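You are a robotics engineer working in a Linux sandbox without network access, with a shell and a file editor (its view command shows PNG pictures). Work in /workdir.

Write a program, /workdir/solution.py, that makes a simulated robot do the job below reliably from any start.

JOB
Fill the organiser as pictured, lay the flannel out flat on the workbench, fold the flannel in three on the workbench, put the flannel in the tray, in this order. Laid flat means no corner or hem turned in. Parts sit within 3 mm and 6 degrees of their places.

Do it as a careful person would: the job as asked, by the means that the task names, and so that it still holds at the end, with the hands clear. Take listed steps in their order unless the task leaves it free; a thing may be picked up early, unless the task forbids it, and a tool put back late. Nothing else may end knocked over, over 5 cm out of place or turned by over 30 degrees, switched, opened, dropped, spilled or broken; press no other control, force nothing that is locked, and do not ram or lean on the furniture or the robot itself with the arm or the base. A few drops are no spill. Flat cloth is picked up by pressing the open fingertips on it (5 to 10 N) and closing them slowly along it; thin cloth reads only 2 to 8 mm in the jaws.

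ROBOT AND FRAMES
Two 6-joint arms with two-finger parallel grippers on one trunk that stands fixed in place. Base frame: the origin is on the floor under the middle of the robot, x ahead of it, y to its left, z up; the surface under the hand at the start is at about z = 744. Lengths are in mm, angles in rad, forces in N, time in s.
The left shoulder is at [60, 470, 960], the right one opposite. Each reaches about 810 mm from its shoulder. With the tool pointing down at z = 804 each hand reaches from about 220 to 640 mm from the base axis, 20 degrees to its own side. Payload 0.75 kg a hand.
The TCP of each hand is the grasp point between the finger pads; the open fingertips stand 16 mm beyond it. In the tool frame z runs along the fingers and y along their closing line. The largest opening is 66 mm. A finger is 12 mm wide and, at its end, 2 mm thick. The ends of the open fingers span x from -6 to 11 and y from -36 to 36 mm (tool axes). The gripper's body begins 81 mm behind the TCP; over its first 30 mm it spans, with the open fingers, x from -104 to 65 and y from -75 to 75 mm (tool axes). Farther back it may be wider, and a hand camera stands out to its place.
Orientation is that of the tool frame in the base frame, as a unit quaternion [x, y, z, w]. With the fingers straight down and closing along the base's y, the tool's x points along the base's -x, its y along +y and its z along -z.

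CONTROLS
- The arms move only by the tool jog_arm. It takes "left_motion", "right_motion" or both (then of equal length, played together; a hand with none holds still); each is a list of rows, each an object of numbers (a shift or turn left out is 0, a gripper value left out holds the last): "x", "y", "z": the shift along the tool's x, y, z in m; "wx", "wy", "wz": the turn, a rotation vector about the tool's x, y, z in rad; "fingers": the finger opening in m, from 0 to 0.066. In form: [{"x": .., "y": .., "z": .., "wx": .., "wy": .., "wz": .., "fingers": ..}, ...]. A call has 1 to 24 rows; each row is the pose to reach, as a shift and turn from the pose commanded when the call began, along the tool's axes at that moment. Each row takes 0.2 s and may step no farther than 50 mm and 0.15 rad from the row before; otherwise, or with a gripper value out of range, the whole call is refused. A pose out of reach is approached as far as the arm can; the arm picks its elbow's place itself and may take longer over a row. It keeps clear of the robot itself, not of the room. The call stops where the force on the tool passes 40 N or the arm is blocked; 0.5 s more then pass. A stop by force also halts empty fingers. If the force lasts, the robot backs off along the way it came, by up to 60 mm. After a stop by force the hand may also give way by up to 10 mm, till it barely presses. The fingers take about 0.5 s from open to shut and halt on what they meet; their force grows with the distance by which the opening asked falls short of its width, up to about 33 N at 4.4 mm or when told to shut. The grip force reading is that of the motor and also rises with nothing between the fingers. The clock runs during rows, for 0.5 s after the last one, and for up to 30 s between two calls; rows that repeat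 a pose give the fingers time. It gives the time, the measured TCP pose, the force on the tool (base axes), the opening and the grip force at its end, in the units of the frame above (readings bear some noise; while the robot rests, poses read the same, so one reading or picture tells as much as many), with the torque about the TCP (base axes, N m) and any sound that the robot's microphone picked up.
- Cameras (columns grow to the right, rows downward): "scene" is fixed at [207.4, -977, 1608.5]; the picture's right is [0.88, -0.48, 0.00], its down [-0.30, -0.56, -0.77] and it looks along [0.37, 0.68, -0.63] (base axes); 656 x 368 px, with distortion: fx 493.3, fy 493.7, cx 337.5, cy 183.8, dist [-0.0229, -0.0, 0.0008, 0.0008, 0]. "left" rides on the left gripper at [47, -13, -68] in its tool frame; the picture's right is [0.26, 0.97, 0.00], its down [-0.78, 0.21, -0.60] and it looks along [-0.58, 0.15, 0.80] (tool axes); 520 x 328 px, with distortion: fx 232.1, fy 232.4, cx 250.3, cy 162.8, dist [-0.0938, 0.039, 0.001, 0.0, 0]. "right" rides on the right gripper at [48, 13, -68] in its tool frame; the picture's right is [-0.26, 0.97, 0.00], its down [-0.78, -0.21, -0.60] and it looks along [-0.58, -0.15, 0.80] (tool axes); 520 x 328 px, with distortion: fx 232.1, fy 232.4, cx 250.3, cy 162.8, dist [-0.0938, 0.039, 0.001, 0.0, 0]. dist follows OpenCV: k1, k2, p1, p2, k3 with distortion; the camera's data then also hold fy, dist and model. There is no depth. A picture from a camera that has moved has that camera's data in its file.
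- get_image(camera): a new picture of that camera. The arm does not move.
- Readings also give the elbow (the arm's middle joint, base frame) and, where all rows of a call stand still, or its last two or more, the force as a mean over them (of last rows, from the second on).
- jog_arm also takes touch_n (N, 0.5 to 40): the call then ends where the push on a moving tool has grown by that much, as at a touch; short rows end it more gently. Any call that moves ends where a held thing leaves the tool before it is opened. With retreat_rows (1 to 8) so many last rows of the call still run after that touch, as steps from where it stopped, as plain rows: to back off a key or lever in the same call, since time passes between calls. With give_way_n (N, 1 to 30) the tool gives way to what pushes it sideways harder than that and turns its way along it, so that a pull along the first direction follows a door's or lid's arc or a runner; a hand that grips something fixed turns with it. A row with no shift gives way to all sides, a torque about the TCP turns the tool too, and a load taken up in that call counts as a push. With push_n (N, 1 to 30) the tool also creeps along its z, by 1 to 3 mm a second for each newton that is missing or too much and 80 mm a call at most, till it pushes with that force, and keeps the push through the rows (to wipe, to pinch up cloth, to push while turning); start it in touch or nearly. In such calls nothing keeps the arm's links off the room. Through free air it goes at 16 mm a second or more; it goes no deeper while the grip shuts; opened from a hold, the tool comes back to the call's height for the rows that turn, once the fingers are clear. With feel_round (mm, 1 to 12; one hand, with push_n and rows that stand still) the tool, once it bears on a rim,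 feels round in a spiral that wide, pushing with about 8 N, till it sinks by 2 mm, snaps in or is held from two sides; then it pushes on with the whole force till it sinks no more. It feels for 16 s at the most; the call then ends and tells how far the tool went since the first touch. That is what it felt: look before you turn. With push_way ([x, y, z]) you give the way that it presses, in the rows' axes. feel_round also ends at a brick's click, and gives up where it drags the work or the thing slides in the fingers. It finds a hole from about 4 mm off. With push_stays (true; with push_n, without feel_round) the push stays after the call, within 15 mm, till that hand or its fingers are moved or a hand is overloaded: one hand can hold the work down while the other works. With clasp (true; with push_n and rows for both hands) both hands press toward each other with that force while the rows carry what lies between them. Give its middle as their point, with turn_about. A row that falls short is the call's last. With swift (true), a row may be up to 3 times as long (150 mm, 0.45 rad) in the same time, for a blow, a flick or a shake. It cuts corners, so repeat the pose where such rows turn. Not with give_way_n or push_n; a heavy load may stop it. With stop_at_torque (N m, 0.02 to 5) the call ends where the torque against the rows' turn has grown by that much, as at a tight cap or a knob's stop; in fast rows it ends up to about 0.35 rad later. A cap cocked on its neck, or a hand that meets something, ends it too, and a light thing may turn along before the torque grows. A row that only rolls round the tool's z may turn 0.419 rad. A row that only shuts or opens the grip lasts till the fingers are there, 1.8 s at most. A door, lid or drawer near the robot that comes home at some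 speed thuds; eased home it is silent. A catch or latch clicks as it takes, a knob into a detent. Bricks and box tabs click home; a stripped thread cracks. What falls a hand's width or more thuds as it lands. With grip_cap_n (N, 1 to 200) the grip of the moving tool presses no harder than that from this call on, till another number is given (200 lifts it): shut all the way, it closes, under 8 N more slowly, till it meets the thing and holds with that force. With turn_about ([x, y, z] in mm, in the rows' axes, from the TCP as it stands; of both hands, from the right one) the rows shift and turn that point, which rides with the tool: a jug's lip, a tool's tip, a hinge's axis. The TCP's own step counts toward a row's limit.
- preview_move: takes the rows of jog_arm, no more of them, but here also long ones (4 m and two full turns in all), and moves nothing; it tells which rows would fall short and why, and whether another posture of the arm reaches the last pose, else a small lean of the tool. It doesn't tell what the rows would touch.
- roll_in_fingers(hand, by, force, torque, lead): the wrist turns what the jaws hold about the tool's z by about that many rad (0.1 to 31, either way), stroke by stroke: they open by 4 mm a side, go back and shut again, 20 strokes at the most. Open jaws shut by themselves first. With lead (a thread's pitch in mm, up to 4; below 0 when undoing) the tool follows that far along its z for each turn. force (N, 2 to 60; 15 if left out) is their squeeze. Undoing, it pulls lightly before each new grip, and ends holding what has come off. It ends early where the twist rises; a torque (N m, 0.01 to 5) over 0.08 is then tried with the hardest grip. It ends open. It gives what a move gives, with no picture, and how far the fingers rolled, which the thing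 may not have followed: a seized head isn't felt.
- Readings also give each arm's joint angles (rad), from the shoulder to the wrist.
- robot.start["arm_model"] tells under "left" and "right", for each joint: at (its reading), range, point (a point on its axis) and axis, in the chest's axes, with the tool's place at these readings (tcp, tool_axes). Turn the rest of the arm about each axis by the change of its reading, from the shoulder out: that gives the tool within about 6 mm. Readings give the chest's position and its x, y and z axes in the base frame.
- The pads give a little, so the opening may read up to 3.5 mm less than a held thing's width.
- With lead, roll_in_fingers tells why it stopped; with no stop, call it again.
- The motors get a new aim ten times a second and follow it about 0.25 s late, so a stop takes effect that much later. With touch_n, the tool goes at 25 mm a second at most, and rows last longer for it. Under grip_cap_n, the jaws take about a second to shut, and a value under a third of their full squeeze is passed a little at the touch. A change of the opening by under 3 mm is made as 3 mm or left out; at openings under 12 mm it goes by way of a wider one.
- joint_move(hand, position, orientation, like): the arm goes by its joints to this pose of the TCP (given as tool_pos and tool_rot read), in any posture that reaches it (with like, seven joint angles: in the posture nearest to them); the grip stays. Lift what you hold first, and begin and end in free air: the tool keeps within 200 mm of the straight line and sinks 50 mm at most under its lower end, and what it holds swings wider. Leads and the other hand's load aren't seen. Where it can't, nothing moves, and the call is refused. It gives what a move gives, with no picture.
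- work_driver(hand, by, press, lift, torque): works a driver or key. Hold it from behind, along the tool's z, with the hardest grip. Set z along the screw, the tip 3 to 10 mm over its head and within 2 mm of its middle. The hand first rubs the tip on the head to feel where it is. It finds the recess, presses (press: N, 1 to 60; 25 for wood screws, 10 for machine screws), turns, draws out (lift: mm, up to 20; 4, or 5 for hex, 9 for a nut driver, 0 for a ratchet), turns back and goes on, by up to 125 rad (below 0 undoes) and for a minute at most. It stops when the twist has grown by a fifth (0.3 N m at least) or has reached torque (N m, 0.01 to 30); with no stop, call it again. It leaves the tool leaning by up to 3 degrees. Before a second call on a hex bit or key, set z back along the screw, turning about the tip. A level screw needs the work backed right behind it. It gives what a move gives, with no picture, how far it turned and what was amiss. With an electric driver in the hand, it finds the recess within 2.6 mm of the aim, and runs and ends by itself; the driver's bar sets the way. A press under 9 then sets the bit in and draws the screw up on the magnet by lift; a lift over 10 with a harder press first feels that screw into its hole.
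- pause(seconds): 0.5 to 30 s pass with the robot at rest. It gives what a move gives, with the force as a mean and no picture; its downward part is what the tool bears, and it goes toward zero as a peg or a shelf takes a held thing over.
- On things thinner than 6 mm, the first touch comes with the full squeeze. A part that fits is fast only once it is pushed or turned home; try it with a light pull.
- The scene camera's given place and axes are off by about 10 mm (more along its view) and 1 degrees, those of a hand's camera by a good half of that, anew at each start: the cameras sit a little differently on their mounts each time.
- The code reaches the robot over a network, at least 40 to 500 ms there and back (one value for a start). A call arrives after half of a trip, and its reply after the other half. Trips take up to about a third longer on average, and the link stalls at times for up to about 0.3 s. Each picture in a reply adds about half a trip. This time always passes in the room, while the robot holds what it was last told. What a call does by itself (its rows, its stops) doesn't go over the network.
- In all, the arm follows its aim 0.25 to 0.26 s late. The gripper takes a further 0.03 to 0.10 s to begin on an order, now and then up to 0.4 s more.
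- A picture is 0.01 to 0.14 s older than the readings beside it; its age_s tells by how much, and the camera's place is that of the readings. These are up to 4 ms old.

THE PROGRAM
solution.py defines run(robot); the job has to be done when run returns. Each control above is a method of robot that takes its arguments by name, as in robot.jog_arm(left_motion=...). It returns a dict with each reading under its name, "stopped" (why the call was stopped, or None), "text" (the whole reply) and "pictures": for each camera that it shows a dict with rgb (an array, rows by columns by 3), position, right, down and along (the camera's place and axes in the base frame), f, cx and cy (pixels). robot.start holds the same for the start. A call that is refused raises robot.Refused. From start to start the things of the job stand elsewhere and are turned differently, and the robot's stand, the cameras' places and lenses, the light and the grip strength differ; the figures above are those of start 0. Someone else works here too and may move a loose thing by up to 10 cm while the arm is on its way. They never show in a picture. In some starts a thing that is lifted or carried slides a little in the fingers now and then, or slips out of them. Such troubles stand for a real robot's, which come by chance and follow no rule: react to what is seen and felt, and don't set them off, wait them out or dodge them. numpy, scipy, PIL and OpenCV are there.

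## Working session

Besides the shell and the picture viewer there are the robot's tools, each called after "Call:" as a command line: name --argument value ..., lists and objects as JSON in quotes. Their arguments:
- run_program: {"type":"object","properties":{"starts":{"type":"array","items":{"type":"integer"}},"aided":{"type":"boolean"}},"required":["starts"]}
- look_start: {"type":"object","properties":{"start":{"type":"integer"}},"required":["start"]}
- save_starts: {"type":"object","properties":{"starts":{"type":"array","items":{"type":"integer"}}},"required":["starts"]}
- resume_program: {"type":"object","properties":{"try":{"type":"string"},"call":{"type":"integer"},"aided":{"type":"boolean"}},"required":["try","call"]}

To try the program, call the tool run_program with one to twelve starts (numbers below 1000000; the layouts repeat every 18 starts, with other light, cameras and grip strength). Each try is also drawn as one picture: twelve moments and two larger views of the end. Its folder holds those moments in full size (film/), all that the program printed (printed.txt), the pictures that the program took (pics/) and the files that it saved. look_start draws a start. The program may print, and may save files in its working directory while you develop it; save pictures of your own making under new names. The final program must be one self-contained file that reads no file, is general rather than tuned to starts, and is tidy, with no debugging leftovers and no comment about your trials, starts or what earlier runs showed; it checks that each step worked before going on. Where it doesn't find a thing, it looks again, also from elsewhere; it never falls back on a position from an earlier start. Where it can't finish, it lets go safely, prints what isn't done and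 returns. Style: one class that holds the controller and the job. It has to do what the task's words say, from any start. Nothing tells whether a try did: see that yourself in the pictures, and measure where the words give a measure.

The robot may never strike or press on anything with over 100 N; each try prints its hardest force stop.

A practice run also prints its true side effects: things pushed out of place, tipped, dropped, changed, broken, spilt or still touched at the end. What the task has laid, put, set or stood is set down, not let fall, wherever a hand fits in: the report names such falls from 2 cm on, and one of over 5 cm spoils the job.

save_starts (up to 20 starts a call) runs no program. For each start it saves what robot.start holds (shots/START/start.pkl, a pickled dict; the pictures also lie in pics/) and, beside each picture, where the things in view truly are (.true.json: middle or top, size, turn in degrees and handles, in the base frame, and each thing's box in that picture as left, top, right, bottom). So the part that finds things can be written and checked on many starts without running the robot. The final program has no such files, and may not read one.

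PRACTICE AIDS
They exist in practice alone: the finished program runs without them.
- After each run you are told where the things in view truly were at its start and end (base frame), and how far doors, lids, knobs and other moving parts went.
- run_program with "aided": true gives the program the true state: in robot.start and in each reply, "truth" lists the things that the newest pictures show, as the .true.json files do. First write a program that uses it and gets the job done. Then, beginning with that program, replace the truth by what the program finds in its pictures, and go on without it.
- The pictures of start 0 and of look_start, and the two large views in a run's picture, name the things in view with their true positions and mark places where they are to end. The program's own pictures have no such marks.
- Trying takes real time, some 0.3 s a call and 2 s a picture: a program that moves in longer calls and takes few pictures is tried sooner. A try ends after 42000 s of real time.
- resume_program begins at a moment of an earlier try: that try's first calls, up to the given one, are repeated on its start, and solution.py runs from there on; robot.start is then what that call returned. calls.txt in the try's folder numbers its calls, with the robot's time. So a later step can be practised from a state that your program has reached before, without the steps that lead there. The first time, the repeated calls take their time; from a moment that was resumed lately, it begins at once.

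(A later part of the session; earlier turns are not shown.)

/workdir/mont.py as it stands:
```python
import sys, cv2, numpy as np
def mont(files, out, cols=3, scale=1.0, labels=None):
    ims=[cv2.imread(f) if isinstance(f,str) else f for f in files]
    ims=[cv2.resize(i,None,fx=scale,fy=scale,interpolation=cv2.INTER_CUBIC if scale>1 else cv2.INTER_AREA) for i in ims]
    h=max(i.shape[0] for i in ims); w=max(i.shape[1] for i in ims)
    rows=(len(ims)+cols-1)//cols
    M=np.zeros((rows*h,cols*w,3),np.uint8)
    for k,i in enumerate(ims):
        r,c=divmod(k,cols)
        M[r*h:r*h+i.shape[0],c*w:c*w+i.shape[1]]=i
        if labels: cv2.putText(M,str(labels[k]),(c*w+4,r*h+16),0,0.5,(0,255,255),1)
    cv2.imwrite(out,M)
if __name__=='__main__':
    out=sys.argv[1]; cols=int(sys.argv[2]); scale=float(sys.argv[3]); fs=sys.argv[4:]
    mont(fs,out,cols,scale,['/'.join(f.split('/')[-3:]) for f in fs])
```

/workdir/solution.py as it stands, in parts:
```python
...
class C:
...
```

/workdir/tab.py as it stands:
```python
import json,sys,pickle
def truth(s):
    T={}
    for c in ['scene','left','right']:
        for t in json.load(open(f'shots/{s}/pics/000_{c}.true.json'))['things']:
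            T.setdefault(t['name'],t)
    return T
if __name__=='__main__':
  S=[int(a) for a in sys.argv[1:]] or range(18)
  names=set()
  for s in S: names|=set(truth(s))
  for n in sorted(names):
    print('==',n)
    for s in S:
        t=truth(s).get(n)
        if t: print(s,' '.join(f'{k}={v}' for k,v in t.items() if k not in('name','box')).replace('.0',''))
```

View /workdir/tmp/a.png

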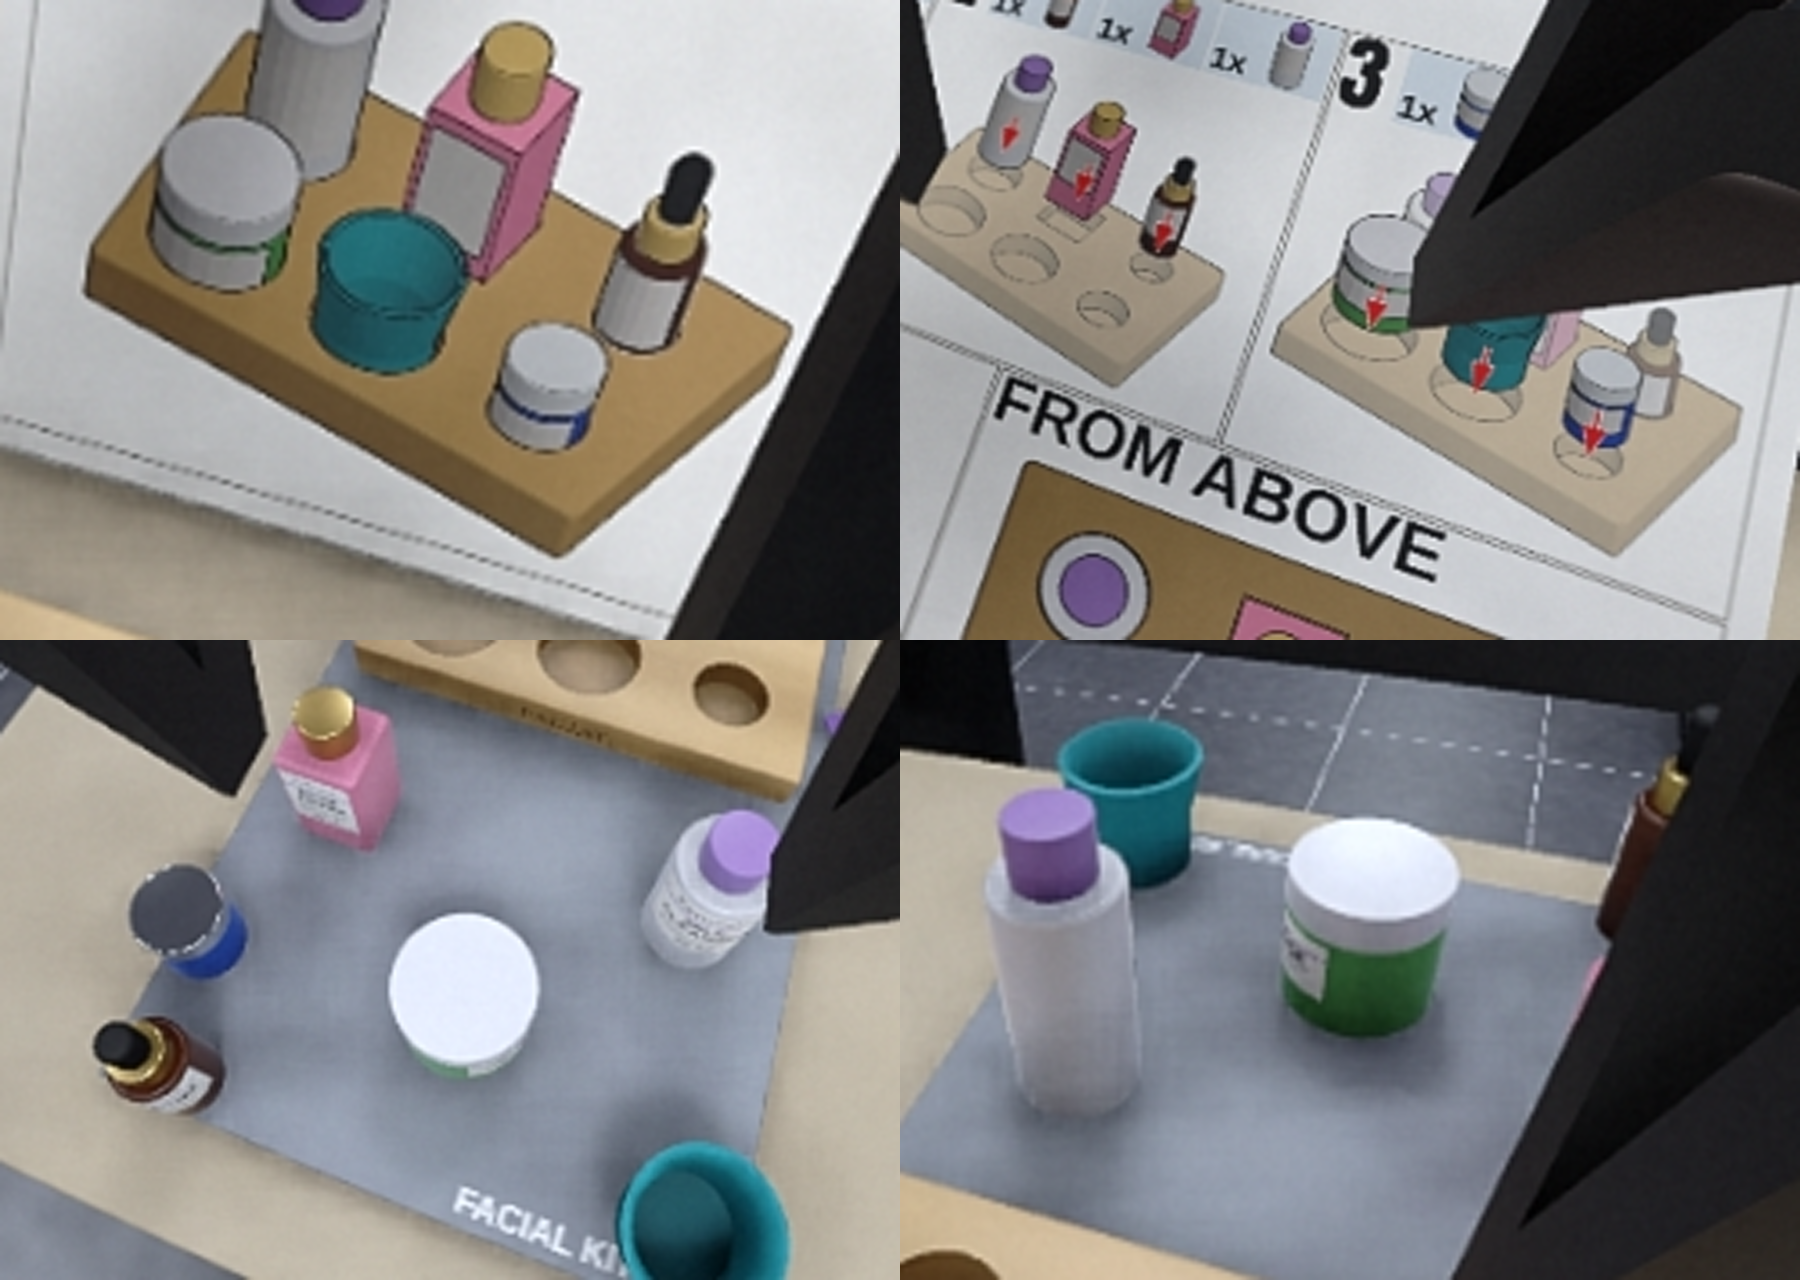

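```bash
cd /workdir
cat > lib.py <<'E'
import numpy as np, cv2, pickle
from scipy.spatial.transform import Rotation as Rot
from scipy.optimize import least_squares
from scipy.ndimage import map_coordinates
np.set_printoptions(precision=2,suppress=True,linewidth=200)
def T(R=None,p=None):
    M=np.eye(4)
    if R is not None: M[:3,:3]=R
    if p is not None: M[:3,3]=p
    return M
def X(v): return T(Rot.from_rotvec(v[3:6]).as_matrix(),v[:3])
def V(M): return np.r_[M[:3,3],Rot.from_matrix(M[:3,:3]).as_rotvec()]
def Vd(M): v=V(M); v[3:]=np.degrees(v[3:]); return v
inv=np.linalg.inv
def ap(M,P): return np.asarray(P)@M[:3,:3].T+M[:3,3]
def Rz(d): return Rot.from_euler('z',d,degrees=True).as_matrix()
def campose(p):
    return T(Rot.from_matrix(np.c_[p['right'],p['down'],p['along']]).as_matrix(),p['position'])
def proj(p,C,P):
    Q=ap(inv(C),P); x=Q[...,0]/Q[...,2]; y=Q[...,1]/Q[...,2]
    k1,k2,p1,p2,k3=p['dist']; r=x*x+y*y; g=1+k1*r+k2*r*r
    return np.stack([p['f']*(x*g+2*p1*x*y+p2*(r+2*x*x))+p['cx'],p['fy']*(y*g+p1*(r+2*y*y)+2*p2*x*y)+p['cy']],-1)
def rays(p,C,uv):
    K=np.array([[p['f'],0,p['cx']],[0,p['fy'],p['cy']],[0,0,1]])
    n=cv2.undistortPointsIter(np.asarray(uv,float).reshape(-1,1,2),K,np.array(p['dist'],float),None,None,(3,30,1e-9)).reshape(-1,2)
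    return np.c_[n,np.ones(len(n))]@C[:3,:3].T
def onz(p,C,uv,z):
    d=rays(p,C,uv); return C[:3,3]+d*((z-C[2,3])/d[:,2])[:,None]
def tool(r,h): return T(Rot.from_quat(r[h+'_tool_rot']).as_matrix(),r[h+'_tool_pos'])
def views(log,h):
    out=[];last=None
    for r in log:
        if 'time_s' in r: last=r
        if h in r.get('pictures',{}): out.append((r['pictures'][h],last,r.get('truth')))
    return out
def samp(im,uv):
    return cv2.remap(im,uv[...,0].astype(np.float32),uv[...,1].astype(np.float32),cv2.INTER_LINEAR,borderMode=cv2.BORDER_REPLICATE)
def draw(p,pts,s=2,col=(0,255,0),im=None):
    if im is None: im=cv2.resize(p['rgb'][...,::-1],None,fx=s,fy=s,interpolation=cv2.INTER_CUBIC)
    for u,v in pts:
        x,y=int(round((u+.5)*s-.5)),int(round((v+.5)*s-.5))
        if 0<=x<im.shape[1] and 0<=y<im.shape[0]: im[y,x]=col
    return im
E
cat > t2.py <<'E'
from lib import *
from mont import mont
log=pickle.load(open('runs/003_start4/log.pkl','rb'))
vs=views(log,'left')
p=vs[2][0]; C=campose(p)
uv=np.array([[1163,167],[1206,179],[1248,190],[1154,206],[1196,216],[1237,227],[1146,138],[1275,176],[1257,250],[1127,220]],float); uv[:,0]-=988; uv/=0.95
O=T(Rz(-1.3),[539,390,770])
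print(ap(inv(O),onz(p,C,uv,770)))
E
python3 t2.py
```

```text
[[-24.95 -58.99   0.  ]
 [-21.53   5.03   0.  ]
 [-18.8   70.94   0.  ]
 [ 34.74 -59.65   0.  ]
 [ 37.11   3.77   0.  ]
 [ 42.21  69.69   0.  ]
 [-59.75 -90.65   0.  ]
 [-48.96 106.54   0.  ]
 [ 74.61 112.16   0.  ]
 [ 64.33 -93.62   0.  ]]
```

```bash
cd /workdir; cat > t2.py <<'E'
from lib import *
from mont import mont
log=pickle.load(open('runs/003_start4/log.pkl','rb'))
vs=views(log,'left')
use=[0,1,2,4,5,6,7,8,9,10,11,16]
O=T(Rz(-1.3),[539,390,770])
G=np.array([[-29,-64,18.5],[-29,0,24],[-29,65,27],[30,-64,15],[30,0,18.5],[30,65,20.5]])
def model(G):
    P=[];N=[]
    for i,(x,y,r) in enumerate(G.reshape(-1,3)):
        if i==4:
            for n in ([1,0],[0,1],[-1,0],[0,-1]):
                for t in np.linspace(-.8,.8,10):
                    P.append([x+r*(n[0]-t*n[1]),y+r*(n[1]+t*n[0]),0]);N.append(n+[0])
        else:
            for a in np.arange(40)*np.pi/20:
                P.append([x+r*np.cos(a),y+r*np.sin(a),0]);N.append([np.cos(a),np.sin(a),0])
    return np.array(P),np.array(N,float)
def measure(p,C,G,w):
    P,N=model(G); u=proj(p,C,ap(O,P)); t=proj(p,C,ap(O,P+np.cross([0,0,1],N)*.1))-u; o=proj(p,C,ap(O,P+N*.1))-u
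    n=np.c_[-t[:,1],t[:,0]]; n/=np.linalg.norm(n,axis=1)[:,None]; n*=np.sign((n*o).sum(1))[:,None]
    g=cv2.GaussianBlur(p['rgb'].astype(np.float32).mean(2),(0,0),.6)
    s=np.arange(-w-1,w+1.01,.25); L=samp(g,u[:,None]+n[:,None]*s[:,None])
    D=L[:,4:]-L[:,:-4]; s=s[2:-2]; k=D.argmax(1); i=np.arange(len(k)); kk=k.clip(2,len(s)-3)
    a,b,c=D[i,kk-2],D[i,kk],D[i,kk+2]; off=s[kk]+.5*.5*(a-c)/np.minimum(a-2*b+c,-1e-3)
    ok=(k==kk)&(b>4)&(L.min(1)>45)&(u[:,0]>w)&(u[:,0]<520-w)&(u[:,1]>w)&(u[:,1]<328-w)
    return ok,u+n*off[:,None],n
Cs={}
D=np.eye(4)
for i in [2,1,0]+use[3:]:
    p=vs[i][0]; C=campose(p)@D
    for w in (12,10,8,5,3,2,2):
        ok,m,n=measure(p,C,G,w); P=ap(O,model(G)[0])
        f=lambda v: np.r_[((proj(p,C@X(v),P)-m)*n).sum(1)[ok],v[:3]/10,v[3:]*10]
        r=least_squares(f,np.zeros(6),loss='cauchy',f_scale=w/4); C=C@X(r.x)
    Cs[i]=C
    if i==2: D=inv(campose(p))@C
intr=np.zeros(4)
def mod(p,k):
    q=dict(p); q['f']=p['f']+k[0]; q['fy']=p['fy']+k[0]; q['cx']=p['cx']+k[1]; q['cy']=p['cy']+k[2]; q['dist']=p['dist']+np.r_[k[3]/100,0,0,0,0]; return q
for it in range(4):
    M={i:measure(mod(vs[i][0],intr),Cs[i],G,3 if it<2 else 2) for i in use}
    def f(v):
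        g=v[:18].reshape(6,3); P=ap(O,model(g)[0]); R=[]
        for j,i in enumerate(use):
            ok,m,n=M[i]; R.append(((proj(mod(vs[i][0],v[18:22]),Cs[i]@X(v[22+6*j:28+6*j]),P)-m)*n).sum(1)[ok])
        R.append(np.array([g[:,0].mean(),g[:,1].mean(),g[5,1]-g[3,1]+g[2,1]-g[0,1]-4*66,g[5,0]-g[3,0]])*10)
        return np.concatenate(R)
    r=least_squares(f,np.r_[G.ravel(),intr,np.zeros(6*len(use))],loss='soft_l1',f_scale=.3,max_nfev=20)
    G=r.x[:18].reshape(6,3); intr=r.x[18:22]
    for j,i in enumerate(use): Cs[i]=Cs[i]@X(r.x[22+6*j:28+6*j])
    print(np.median(abs(r.fun)),intr)
print(G)
ims=[]
for i in use:
    p,l,_=vs[i]; Ct=inv(tool(l,'left'))@campose(p)
    print(i,np.array(l['left_joint angles']),Vd(inv(tool(l,'left'))@Cs[i]@inv(Ct)),M[i][0].sum())
    B=np.array([[sx*64,t*104,0] for sx in(-1,1) for t in np.linspace(-1,1,40)]+[[t*64,sx*104,0] for sx in(-1,1) for t in np.linspace(-1,1,30)])
    ims.append(draw(p,proj(mod(p,intr),Cs[i],ap(O,np.r_[model(G)[0],B])),col=(255,0,0)))
mont([ims[k] for k in (4,5,7,9)],'tmp/a.png',2)
E
python3 t2.py
```

```text
0.16359907698957193 [-0.77 -0.02 -0.08 -0.26]
0.09806843384728317 [ 0.53 -0.71 -1.58  0.28]
0.0999825430412196 [ 0.36 -0.53 -1.99  0.35]
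0.10354081282413428 [ 0.02 -0.53 -2.05  0.3 ]
[[-29.99 -66.02  17.14]
 [-30.04   0.03  23.75]
 [-29.96  66.02  25.61]
 [ 30.01 -66.    14.11]
 [ 29.96   0.01  17.69]
 [ 30.01  65.96  19.56]]
0 [ 0.67 -0.02  0.    1.5   0.    1.68  0.67] [ 4.59  1.97 -8.64  1.15  4.79 -2.04] 155
1 [ 0.32 -0.22  0.    2.01  0.    1.36  0.32] [ 5.7  -2.37 -6.42  2.74  3.68 -3.33] 222
2 [0.18 0.51 0.   1.12 0.1  2.03 0.2 ] [  6.76   2.67 -12.51   3.54   3.2   -0.14] 237
4 [0.18 0.52 0.   1.1  0.11 2.04 0.2 ] [  7.48   2.28 -10.6    3.44   2.79  -0.19] 176
5 [0.15 0.81 0.   0.88 0.06 1.81 0.15] [  4.58   2.05 -10.81   3.74   3.2   -1.11] 213
6 [0.16 0.6  0.   1.4  0.01 1.17 0.16] [ 3.78  1.55 -6.97  3.17  3.33 -3.97] 177
7 [0.16 0.59 0.   1.41 0.01 1.16 0.95] [ 1.98  1.06 -7.1  -0.01  4.95 -3.95] 165
8 [ 0.16  0.59  0.    1.42  0.01  1.16 -0.62] [ 4.87  0.88 -7.06  4.47 -0.04 -4.  ] 196
9 [ 0.16  0.59  0.    1.41  0.01  1.16 -1.4 ] [ 5.6  -0.62 -6.77  2.78 -3.44 -4.03] 162
10 [ 0.17  0.55  0.    1.37  0.01  1.26 -2.97] [ -4.33  12.74 -31.     8.78  11.     5.89] 28
11 [ 0.33  0.32  0.    1.54 -0.12  0.97  0.38] [ 3.78  5.87 -3.2   1.79  3.84 -4.79] 171
16 [ 0.58  0.98  0.    0.29 -0.08  1.76  0.55] [ 9.32  2.56 -2.66  1.18  4.71 -1.05] 166
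```

View /workdir/tmp/a.png

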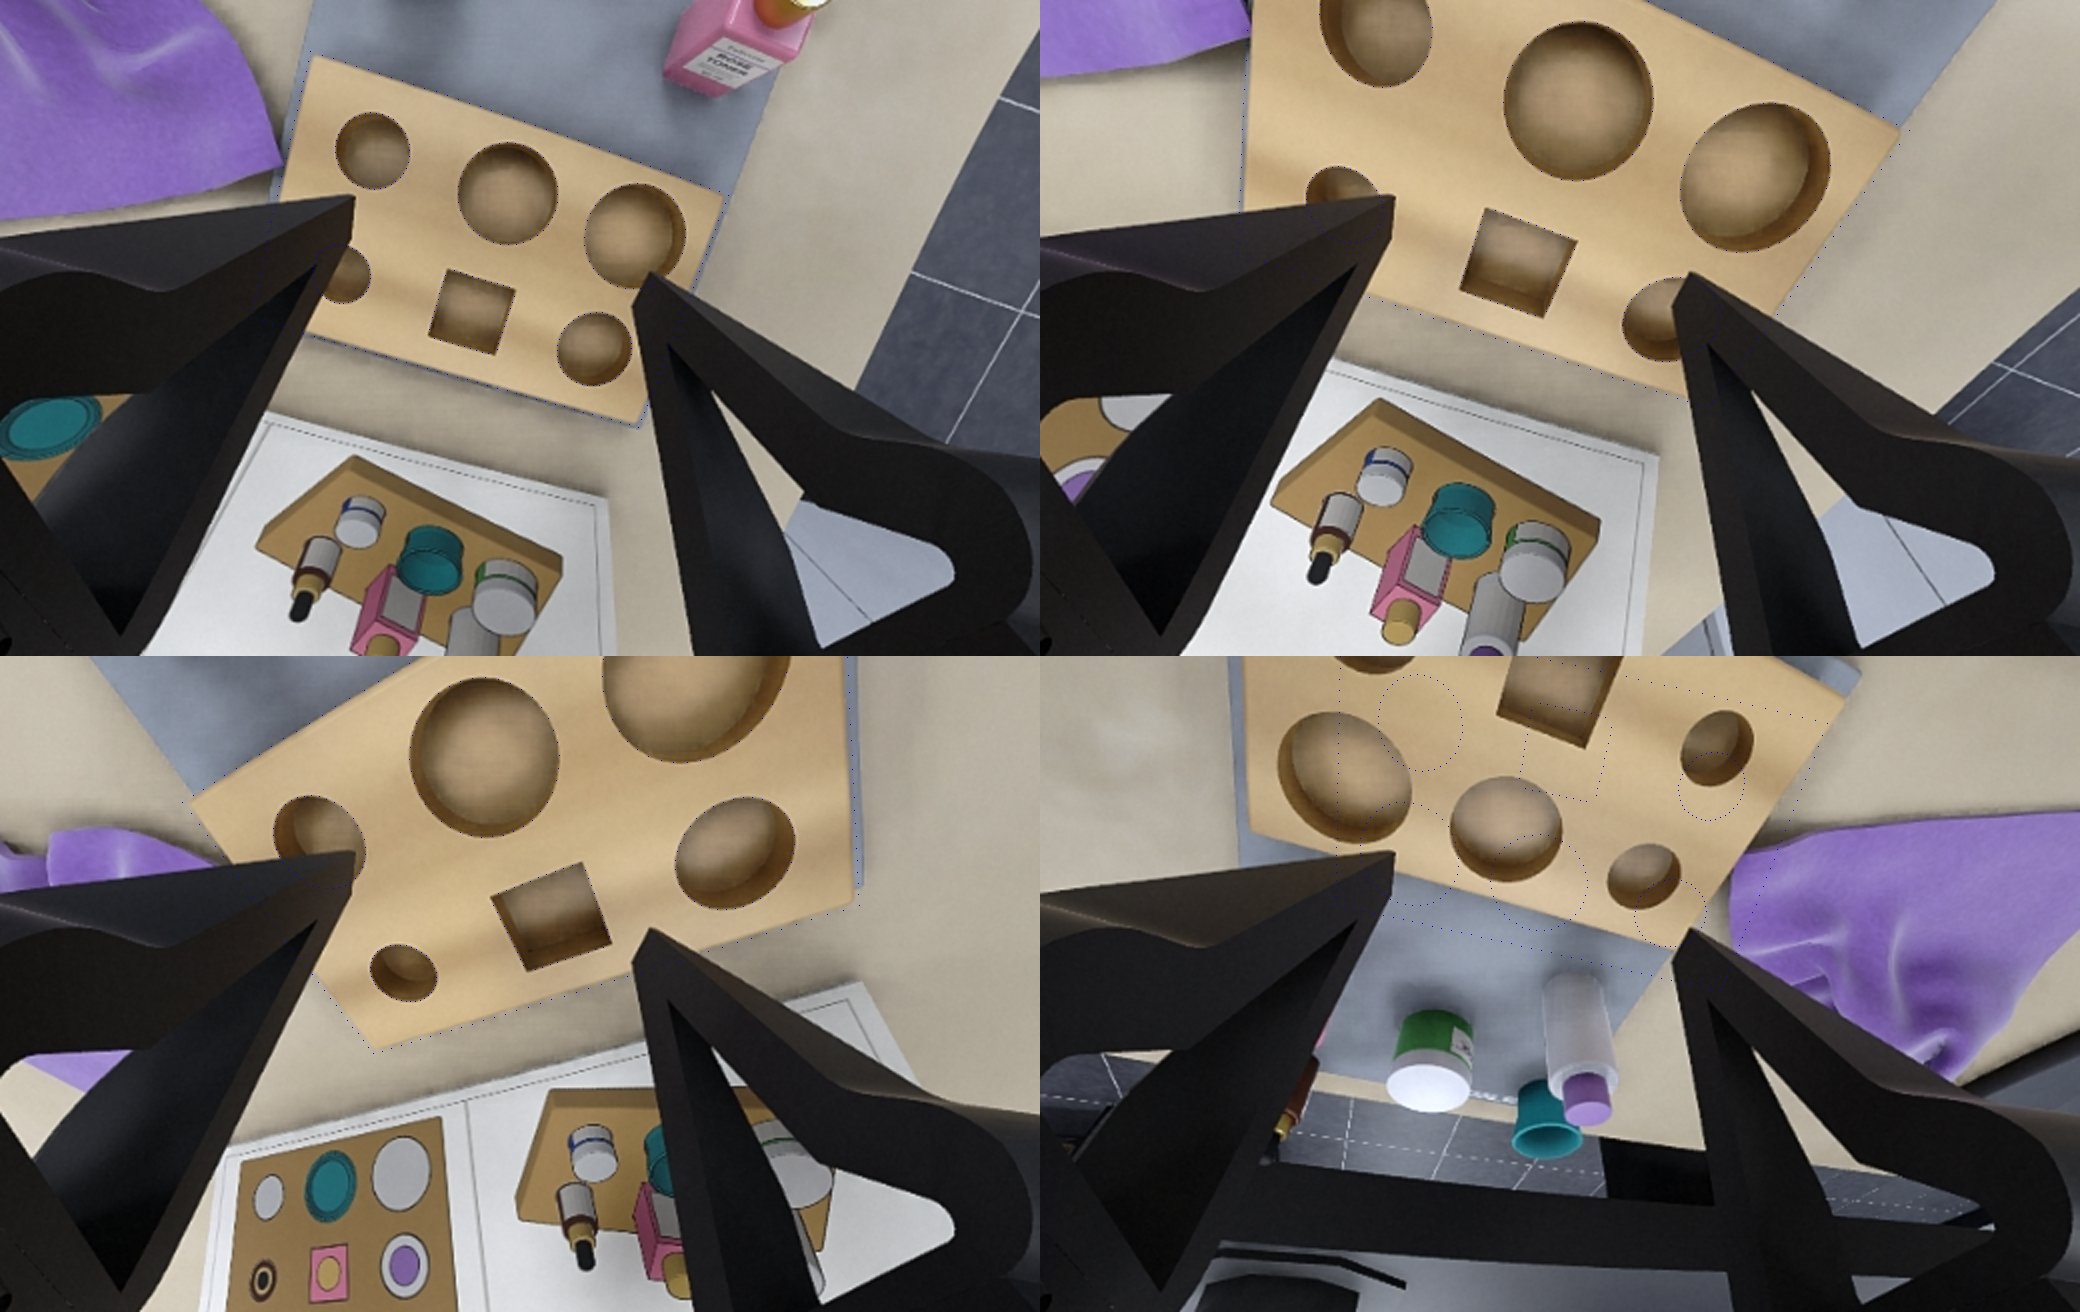

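```bash
cd /workdir; cat >> lib.py <<'E'
J=[0,1,3,4,5,6]
def fk(am,q,frames=False):
    M=T(None,[0,0,960.]); F=[]
    for k,j in enumerate(J):
        a=np.array(am['axis'][j]); a=a/np.linalg.norm(a); p=np.array(am['point'][j])
        F.append((ap(M,p),M[:3,:3]@a))
        R=Rot.from_rotvec(a*(q[k]-am['at'][j])).as_matrix(); M=M@T(R,p-R@p)
    M=M@T(Rot.from_matrix(np.array(am['tool_axes']).T).as_matrix(),am['tcp'])
    return (M,F) if frames else M
def qs(r,h): return np.array(r[h+'_joint angles'])[J]
E
cat >> t2.py <<'E'
am=log[0]['arm_model']['left']
for r in log:
    if 'time_s' in r: print(Vd(inv(fk(am,qs(r,'left')))@tool(r,'left')))
use.remove(10)
def f(v):
    R=[]
    for i in use:
        p,l,_=vs[i]; Ct=inv(tool(l,'left'))@campose(p)
        e=Vd(inv(fk(am,qs(l,'left')+np.radians(v[:6]))@Ct@X(np.r_[v[6:9],np.radians(v[9:12])]))@Cs[i]); R.append(e*[1,1,1,4,4,4])
    return np.r_[np.concatenate(R),v/10]
r=least_squares(f,np.zeros(12)); print(r.x); print(r.fun[:-12].reshape(-1,6)/[1,1,1,4,4,4])
E
python3 t2.py | tail -33
```

```text
11 [ 0.33  0.32  0.    1.54 -0.12  0.97  0.38] [ 3.78  5.87 -3.2   1.79  3.84 -4.79] 171
16 [ 0.58  0.98  0.    0.29 -0.08  1.76  0.55] [ 9.32  2.56 -2.66  1.18  4.71 -1.05] 166
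[-0.25  0.21  0.06  0.08  0.01  0.03]
[-0.24  0.26  0.06  0.01 -0.01  0.03]
[ 0.47 -0.15  0.07 -0.07  0.01 -0.05]
[-0.14 -0.04 -0.39  0.07  0.    0.01]
[-0.05  0.09 -0.08  0.01 -0.13  0.03]
[0.14 0.08 0.33 0.06 0.06 0.  ]
[ 0.1  -0.3  -0.29  0.01  0.11  0.06]
[ 0.24  0.04  0.17  0.    0.09 -0.14]
[-0.14 -0.24 -0.08  0.08  0.   -0.06]
[-0.13  0.15 -0.28 -0.09 -0.06  0.04]
[-0.03  0.28 -0.18 -0.03  0.06 -0.03]
[ 0.33  0.39 -0.11 -0.02  0.04 -0.  ]
[ 0.24  0.03  0.37  0.1  -0.01 -0.15]
[ 0.09 -0.02  0.44 -0.02  0.1  -0.08]
[-0.3  -0.26 -0.24 -0.04 -0.05 -0.04]
[ 0.29 -0.37 -0.04 -0.   -0.04  0.04]
[ 0.43  0.27  0.61 -0.04  0.08  0.02]
[-0.17 -0.54 -0.47  0.03  0.06 -0.04]
[-0.54  0.37 -0.71  0.1  -0.04 -0.15]
[-1.77  1.05 -1.9   4.17  3.23  1.02  0.78  1.84 -5.67  0.17  0.21  0.49]
[[ 1.44  1.85  2.64  0.03  0.25  0.01]
 [ 1.83 -3.01  3.44 -0.16  0.17 -0.08]
 [ 1.07  1.7  -1.74 -0.1  -0.08  0.01]
 [ 0.93 -1.1  -0.08 -0.46 -0.03 -0.06]
 [-1.55  3.08 -1.48  0.08  0.03  0.16]
 [-0.79  0.21 -0.36  0.17  0.1  -0.11]
 [-1.92  0.19 -0.77  0.1  -0.03 -0.01]
 [ 0.68  0.81 -0.7   0.07 -0.19 -0.06]
 [ 1.45 -0.48 -1.23 -0.15 -0.16 -0.14]
 [ 1.2  -0.1   1.51  0.28 -0.15 -0.27]
 [-4.33 -3.13 -1.29  0.12  0.09  0.55]]
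```

```bash
cd /workdir; cat >> lib.py <<'E'
def ik(am,M,q):
    q=np.array(q,float)
    for _ in range(30):
        A,F=fk(am,q,True)
        e=np.r_[M[:3,3]-A[:3,3],Rot.from_matrix(M[:3,:3]@A[:3,:3].T).as_rotvec()*200]
        Jm=np.array([np.r_[np.cross(a,A[:3,3]-p),a*200] for p,a in F]).T
        d=np.linalg.solve(Jm.T@Jm+np.eye(6)*4,Jm.T@e); q+=d/max(1,abs(d).max()/.4)
        if abs(e).max()<1e-3: break
    return q
E
cat > t3.py <<'E'
from lib import *
import re
log=pickle.load(open('runs/003_start4/log.pkl','rb'))
for h in ('left','right'):
    am=log[0]['arm_model'][h]
    M,F=fk(am,np.zeros(6),True)
    for p,a in F: print(p,a)
    print(M[:3])
am=log[0]['arm_model']['left']
DOWN=np.diag([-1.,1,-1])
def down(yaw=0,pitch=0): return Rz(yaw)@Rot.from_euler('y',pitch,degrees=True).as_matrix()@DOWN
cm=[eval(m) for m in re.findall(r"c.move\('left',(\[.*?\],down\(.*?\))",open('solution.py').read())]
rs=[r for r in log if 'time_s' in r][2:]
for (p,R),r in zip(cm,rs):
    q=ik(am,tool(r,'left'),qs(r,'left')); qc=ik(am,T(R,p),q); print(qc,(q-qc)*1000,(q-qs(r,'left'))*1000)
E
python3 t3.py
```

```text
[ 60. 470. 912.] [ 0.  0. -1.]
[ 60. 470. 960.] [0. 1. 0.]
[ 119.57  469.98 1259.96] [0. 1. 0.]
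[ 119.56  470.   1459.93] [ 0. -0. -1.]
[ 119.5   470.01 1559.92] [ 0.  1. -0.]
[ 119.51  470.05 1664.73] [-0. -0. -1.]
[[   1.      0.     -0.    119.43]
 [  -0.      1.      0.    469.96]
 [   0.     -0.      1.   1759.64]]
[  60.  -470.   911.9] [0. 0. 1.]
[  60. -470.  960.] [-0.  1.  0.]
[ 119.51 -469.99 1260.02] [-0.  1.  0.]
[ 119.51 -470.01 1460.1 ] [-0.  0.  1.]
[ 119.6  -470.01 1560.06] [-0.  1.  0.]
[ 119.63 -470.07 1664.77] [ 0. -0.  1.]
[[   1.     -0.     -0.    119.59]
 [   0.      1.     -0.   -470.06]
 [   0.      0.      1.   1759.78]]
[ 0.32 -0.22  2.01  0.    1.35  0.32] [-0.67  3.14 -6.79  0.65 11.87  1.2 ] [ 1.81 -0.95  1.15 -1.15  0.3   2.91]
[0.18 0.51 1.12 0.1  2.02 0.2 ] [-2.09 -2.42 -8.2   1.7   8.7   1.32] [-0.56  1.1  -2.71  1.2   1.47  0.01]
[0.18 0.51 1.12 0.1  2.02 0.2 ] [ -1.64   4.11 -20.09   2.08  15.99   0.43] [-0.12 -1.37  1.39 -0.42 -2.24 -0.87]
[0.18 0.51 1.12 0.1  2.02 0.2 ] [ -2.06   4.93 -21.48   6.55  17.7    1.1 ] [-0.53 -0.55  2.01  1.05 -0.52 -0.21]
[0.14 0.8  0.9  0.05 1.79 0.15] [  3.65   9.87 -23.13   8.09  29.34   5.28] [ 0.37  1.97 -4.24  0.68  4.09 -0.47]
[0.16 0.57 1.41 0.   1.16 0.16] [ -1.06  29.34 -17.05   7.19  15.     2.05] [-0.1   0.47 -0.22  0.29  1.35  2.26]
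[0.16 0.57 1.42 0.   1.16 0.95] [-1.25 23.22 -1.72  5.27  1.41 -2.92] [-0.3   0.08 -0.43  0.96 -0.75  0.43]
[ 0.17  0.57  1.41 -0.    1.16 -0.62] [-0.92 20.83  2.99  6.84  2.28 -2.39] [ 0.17 -0.87  0.52 -0.71 -1.4  -0.19]
[ 0.17  0.57  1.41 -0.    1.16 -1.41] [-0.88 22.17 -2.02  4.74  4.94 11.32] [ 0.39  0.45 -1.45 -1.15  0.71  1.44]
[ 0.17  0.52  1.36 -0.    1.26 -2.98] [ 1.24 26.66  6.24  5.32 -3.33  5.54] [ 0.6   0.7  -1.57  0.19  0.15  0.63]
[ 0.17  0.48  1.26 -0.    1.41 -1.41] [-1.96 27.59  2.78  8.33  2.68 -9.1 ] [-0.69  1.41 -1.06  0.48  1.31  1.79]
[ 0.33  0.3   1.54 -0.13  0.97  0.38] [-1.67 20.74 -2.86 11.98  3.32 -6.11] [-0.11  1.62 -1.32  0.43  1.49  1.11]
[ 0.2   0.4   1.55 -0.16  0.68  0.3 ] [ 3.4  -4.68  0.18  4.81  7.37 10.  ] [ 0.89 -0.09 -0.87 -2.02  0.53  2.94]
[ 0.5   0.57  1.27 -0.32  0.87  0.65] [ 5.05 -9.61 22.16  1.91 -7.43  2.77] [ 1.04 -0.37  1.24 -1.33 -0.99  1.28]
[ 0.2   0.39  1.42 -0.21  0.65  0.32] [-6.91 18.75  7.16 -1.02  2.3   1.63] [-0.42  1.26 -0.04 -0.24  0.23 -0.29]
[ 0.49  0.58  1.11 -0.41  0.86  0.66] [ 4.48 -2.81  5.7  11.83  6.13 -5.8 ] [ 0.71  0.49 -2.91  1.85  2.99 -0.67]
[0.63 1.06 0.28 0.2  2.08 0.69] [ -51.32  -71.46    0.   -279.36 -307.64 -138.32] [-1.36  3.1  -8.82  1.24  4.01  1.12]
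```

```bash
cd /workdir; cat > exp_base.py <<'E'
import numpy as np, pickle, time, cv2
from scipy.spatial.transform import Rotation as Rot
inv=np.linalg.inv
np.set_printoptions(precision=1,suppress=True,linewidth=200)
DOWN=np.diag([-1.,1,-1])
def E(a,v): return Rot.from_euler(a,v).as_matrix()
def down(yaw=0,pitch=0,roll=0):
    return Rot.from_euler('ZYX',[yaw,pitch,roll],degrees=True).as_matrix()@DOWN
def T(R=None,p=None):
    M=np.eye(4)
    if R is not None: M[:3,:3]=R
    if p is not None: M[:3,3]=p
    return M
SH={'left':np.array([60,470,960.]),'right':np.array([60,-470,960.])}
def fk(h,q):
    return T(E('ZY',q[:2]),SH[h])@T(E('y',q[2]),[59.5,0,300])@T(E('ZYZ',q[3:]),[0,0,300])@T(None,[0,0,199.7])
def ik(h,M):
    w=M[:3,3]-199.7*M[:3,2]-SH[h]; a=np.hypot(59.5,300); b=300; d=np.linalg.norm(w); o=np.arctan2(59.5,300)
    c=(d*d-a*a-b*b)/(2*a*b)
    if c>0.999: return None
    e=np.arccos(c); q0=np.arctan2(w[1],w[0]); q1=np.arctan2(np.hypot(w[0],w[1]),w[2])-np.arctan2(b*np.sin(e),a+b*c)-o; q2=e+o
    W=Rot.from_matrix(E('ZY',[q0,q1+q2]).T@M[:3,:3]).as_euler('ZYZ')
    q=np.r_[q0,q1,q2,W]
    if q1>1.2 or q[4]>2.17 or abs(q[5])>3.0 or abs(q[3])>1.5: return None
    return q
class C:
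    def __init__(s,robot):
        s.r=robot; s.last=robot.start; s.log=[robot.start]
        s.cmd={h:s.pose(h) for h in('left','right')}
    def pose(s,h):
        return T(Rot.from_quat(s.last[h+'_tool_rot']).as_matrix(),s.last[h+'_tool_pos'])
    def rows(s,h,Ms,f=None):
        rows=[]
        for M in Ms:
            D=inv(s.cmd[h])@M; a=D[:3,3]/1000; b=Rot.from_matrix(D[:3,:3]).as_rotvec()
            row=dict(x=a[0],y=a[1],z=a[2],wx=b[0],wy=b[1],wz=b[2])
            if f is not None: row['fingers']=(f if np.isscalar(f) else f[len(rows)])/1000
            rows.append({k:float(v) for k,v in row.items()})
        return rows
    def line(s,A,M,step=40,n=1):
        D=inv(A)@M; d=D[:3,3]; w=Rot.from_matrix(D[:3,:3]).as_rotvec()
        n=int(max(n,np.ceil(np.linalg.norm(d)/step),np.ceil(np.linalg.norm(w)/0.14)))
        return [A@T(Rot.from_rotvec(w*i/n).as_matrix(),d*i/n) for i in range(1,n+1)]
    def play(s,h,Ms,f=None,v=True,**kw):
        for k in range(0,len(Ms),24):
            s.last=s.r.jog_arm(**{h+'_motion':s.rows(h,Ms[k:k+24],f)},**kw)
            s.cmd[h]=Ms[k:k+24][-1]; s.last['cmd']=dict(s.cmd); s.log.append(s.last)
        if v: s.say(h)
    def say(s,h):
        Q=s.pose(h); M=s.cmd[h]
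        print(h,'t',s.last['time_s'],'cmd',M[:3,3],'err',Q[:3,3]-M[:3,3],np.degrees(Rot.from_matrix(Q[:3,:3]@M[:3,:3].T).as_rotvec()),'F',s.last[h+'_contact_force'],s.last['stopped'],s.last[h+'_opening'],s.last[h+'_grasp_force'])
    def move(s,h,M,f=None,step=40,n=1,**kw):
        s.play(h,s.line(s.cmd[h],M,step,n),f,**kw)
    def pic(s,c):
        r=s.r.get_image(camera=c); s.log.append(r); return r
    def save(s): pickle.dump(s.log,open('log.pkl','wb'))
E
cat exp_base.py > solution.py; cat >> solution.py <<'E'
def run(robot):
    c=C(robot); h='left'
    c.move(h,T(down(),[530,380,940]))
    c.move(h,T(down(),[530,380,880]))
    q0=ik(h,c.cmd[h])
    tri=lambda k:(abs((k+30)%40-20)-10)/10
    for k in range(1,61):
        q=q0+np.array([.015,-.04,.04,.015,-.03,.02])*tri(k)
        c.move(h,fk(h,q),v=False)
    for i in range(3):
        c.last=robot.pause(seconds=2); c.last['cmd']=dict(c.cmd); c.log.append(c.last)
    for i in range(3): c.move(h,c.cmd[h],v=False)
    rng=np.random.default_rng(0)
    for k in range(60):
        q=q0+np.array([.015,.04,.04,.015,.03,.02])*rng.uniform(-1,1,6)
        c.move(h,fk(h,q),v=False,n=1+k%3)
        if k%2: c.move(h,c.cmd[h],v=False)
    c.save()
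E
```

```text
(no output)
```

Call:
run_program --starts '[4,7]' --aided true

```text
start 4: the program ran to its end; ended at 180 s after 158 calls; force stops 0; side effects: none; picture: runs/004_start4/film.png
truly, at the start (base frame, mm): cleanser bottle middle [408.0, 319.0, 788.0], turned -91.0 degrees; rose toner flask middle [411.0, 468.0, 786.0], turned -91.0 degrees; serum dropper bottle middle [288.0, 482.0, 783.0], turned -61.0 degrees; clay mask pot middle [345.0, 393.0, 767.0], turned 2.0 degrees; mask mixing cup middle [297.0, 298.0, 766.0], turned -156.0 degrees; eye balm pot middle [338.0, 501.0, 765.0], turned -177.0 degrees; flannel middle [476.0, 96.0, 754.0], its own corners [[493.0, 3.0, 739.0], [489.0, 74.0, 739.0], [525.0, 277.0, 747.0], [619.0, 53.0, 740.0]], 41% lying open; workbench top [626.0, 43.0, 736.0], turned -91.0 degrees; cloth tray top [432.0, -193.0, 740.0], turned -103.0 degrees; facial kit board middle [444.0, 393.0, 740.0], turned -91.0 degrees; tray middle [432.0, -193.0, 746.0], turned -103.0 degrees; facial organiser middle [539.0, 390.0, 757.0], turned -91.0 degrees
truly, at the end (base frame, mm): cleanser bottle middle [408.0, 319.0, 788.0], turned -91.0 degrees; rose toner flask middle [411.0, 468.0, 786.0], turned -91.0 degrees; serum dropper bottle middle [288.0, 482.0, 783.0], turned -61.0 degrees; clay mask pot middle [345.0, 393.0, 767.0], turned 2.0 degrees; mask mixing cup middle [297.0, 298.0, 766.0], turned -156.0 degrees; eye balm pot middle [338.0, 501.0, 765.0], turned -177.0 degrees; flannel middle [476.0, 96.0, 754.0], its own corners [[493.0, 3.0, 739.0], [489.0, 74.0, 739.0], [525.0, 277.0, 747.0], [619.0, 53.0, 740.0]], 41% lying open; workbench top [626.0, 43.0, 736.0], turned -91.0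 degrees; cloth tray top [432.0, -193.0, 740.0], turned -103.0 degrees; facial organiser middle [539.0, 390.0, 757.0], turned -91.0 degrees; facial kit board middle [444.0, 393.0, 740.0], turned -91.0 degrees; facial leaflet middle [760.0, 294.0, 869.0], turned -91.0 degrees; tray middle [432.0, -193.0, 746.0], turned -103.0 degrees
left t 2.1 cmd [530. 380. 940.] err [-2.   2.9  0.1] [-0.1  0.8  0.3] F [-11.8, 1.5, -1.1] None 66.0 0.1
left t 3.3 cmd [530. 380. 880.] err [2.6 2.  6. ] [-0.3  0.1  0.3] F [1.8, 0.7, 4.4] None 66.0 0.0

start 7: the program ran to its end; ended at 141 s after 158 calls; force stops 0; side effects: none; picture: runs/004_start7/film.png
truly, at the start (base frame, mm): cleanser bottle middle [398.0, 316.0, 787.0], turned -89.0 degrees; rose toner flask middle [396.0, 466.0, 785.0], turned -89.0 degrees; serum dropper bottle middle [289.0, 447.0, 782.0], turned 126.0 degrees; clay mask pot middle [317.0, 389.0, 766.0], turned -89.0 degrees; mask mixing cup middle [286.0, 311.0, 764.0], turned -119.0 degrees; eye balm pot middle [321.0, 501.0, 764.0], turned 107.0 degrees; flannel middle [475.0, 96.0, 752.0], its own corners [[495.0, 3.0, 738.0], [488.0, 74.0, 738.0], [517.0, 278.0, 746.0], [619.0, 58.0, 739.0]], 41% lying open; workbench top [627.0, 49.0, 735.0], turned -89.0 degrees; cloth tray top [450.0, -217.0, 739.0], turned -94.0 degrees; tray middle [450.0, -217.0, 745.0], turned -94.0 degrees; facial kit board middle [432.0, 391.0, 739.0], turned -89.0 degrees; facial organiser middle [527.0, 392.0, 756.0], turned -89.0 degrees
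truly, at the end (base frame, mm): cleanser bottle middle [398.0, 316.0, 787.0], turned -89.0 degrees; rose toner flask middle [396.0, 466.0, 785.0], turned -89.0 degrees; serum dropper bottle middle [289.0, 447.0, 782.0], turned 126.0 degrees; clay mask pot middle [317.0, 389.0, 766.0], turned -89.0 degrees; mask mixing cup middle [286.0, 311.0, 764.0], turned -119.0 degrees; eye balm pot middle [321.0, 501.0, 764.0], turned 107.0 degrees; flannel middle [475.0, 96.0, 752.0], its own corners [[495.0, 3.0, 738.0], [488.0, 74.0, 738.0], [517.0, 278.0, 746.0], [619.0, 58.0, 739.0]], 41% lying open; workbench top [627.0, 49.0, 735.0], turned -89.0 degrees; cloth tray top [450.0, -217.0, 739.0], turned -94.0 degrees; facial organiser middle [527.0, 392.0, 756.0], turned -89.0 degrees; facial kit board middle [432.0, 391.0, 739.0], turned -89.0 degrees; facial leaflet middle [769.0, 386.0, 868.0], turned -100.0 degrees; tray middle [450.0, -217.0, 745.0], turned -94.0 degrees
left t 2.4 cmd [530. 380. 940.] err [-0.8  2.2 -1.8] [-0.1  0.9  0.3] F [-11.7, 1.4, -0.6] None 66.0 0.1
left t 3.3 cmd [530. 380. 880.] err [2.8 0.8 5.5] [-0.3  0.1  0.2] F [1.9, -1.1, 4.4] None 66.0 0.0
```

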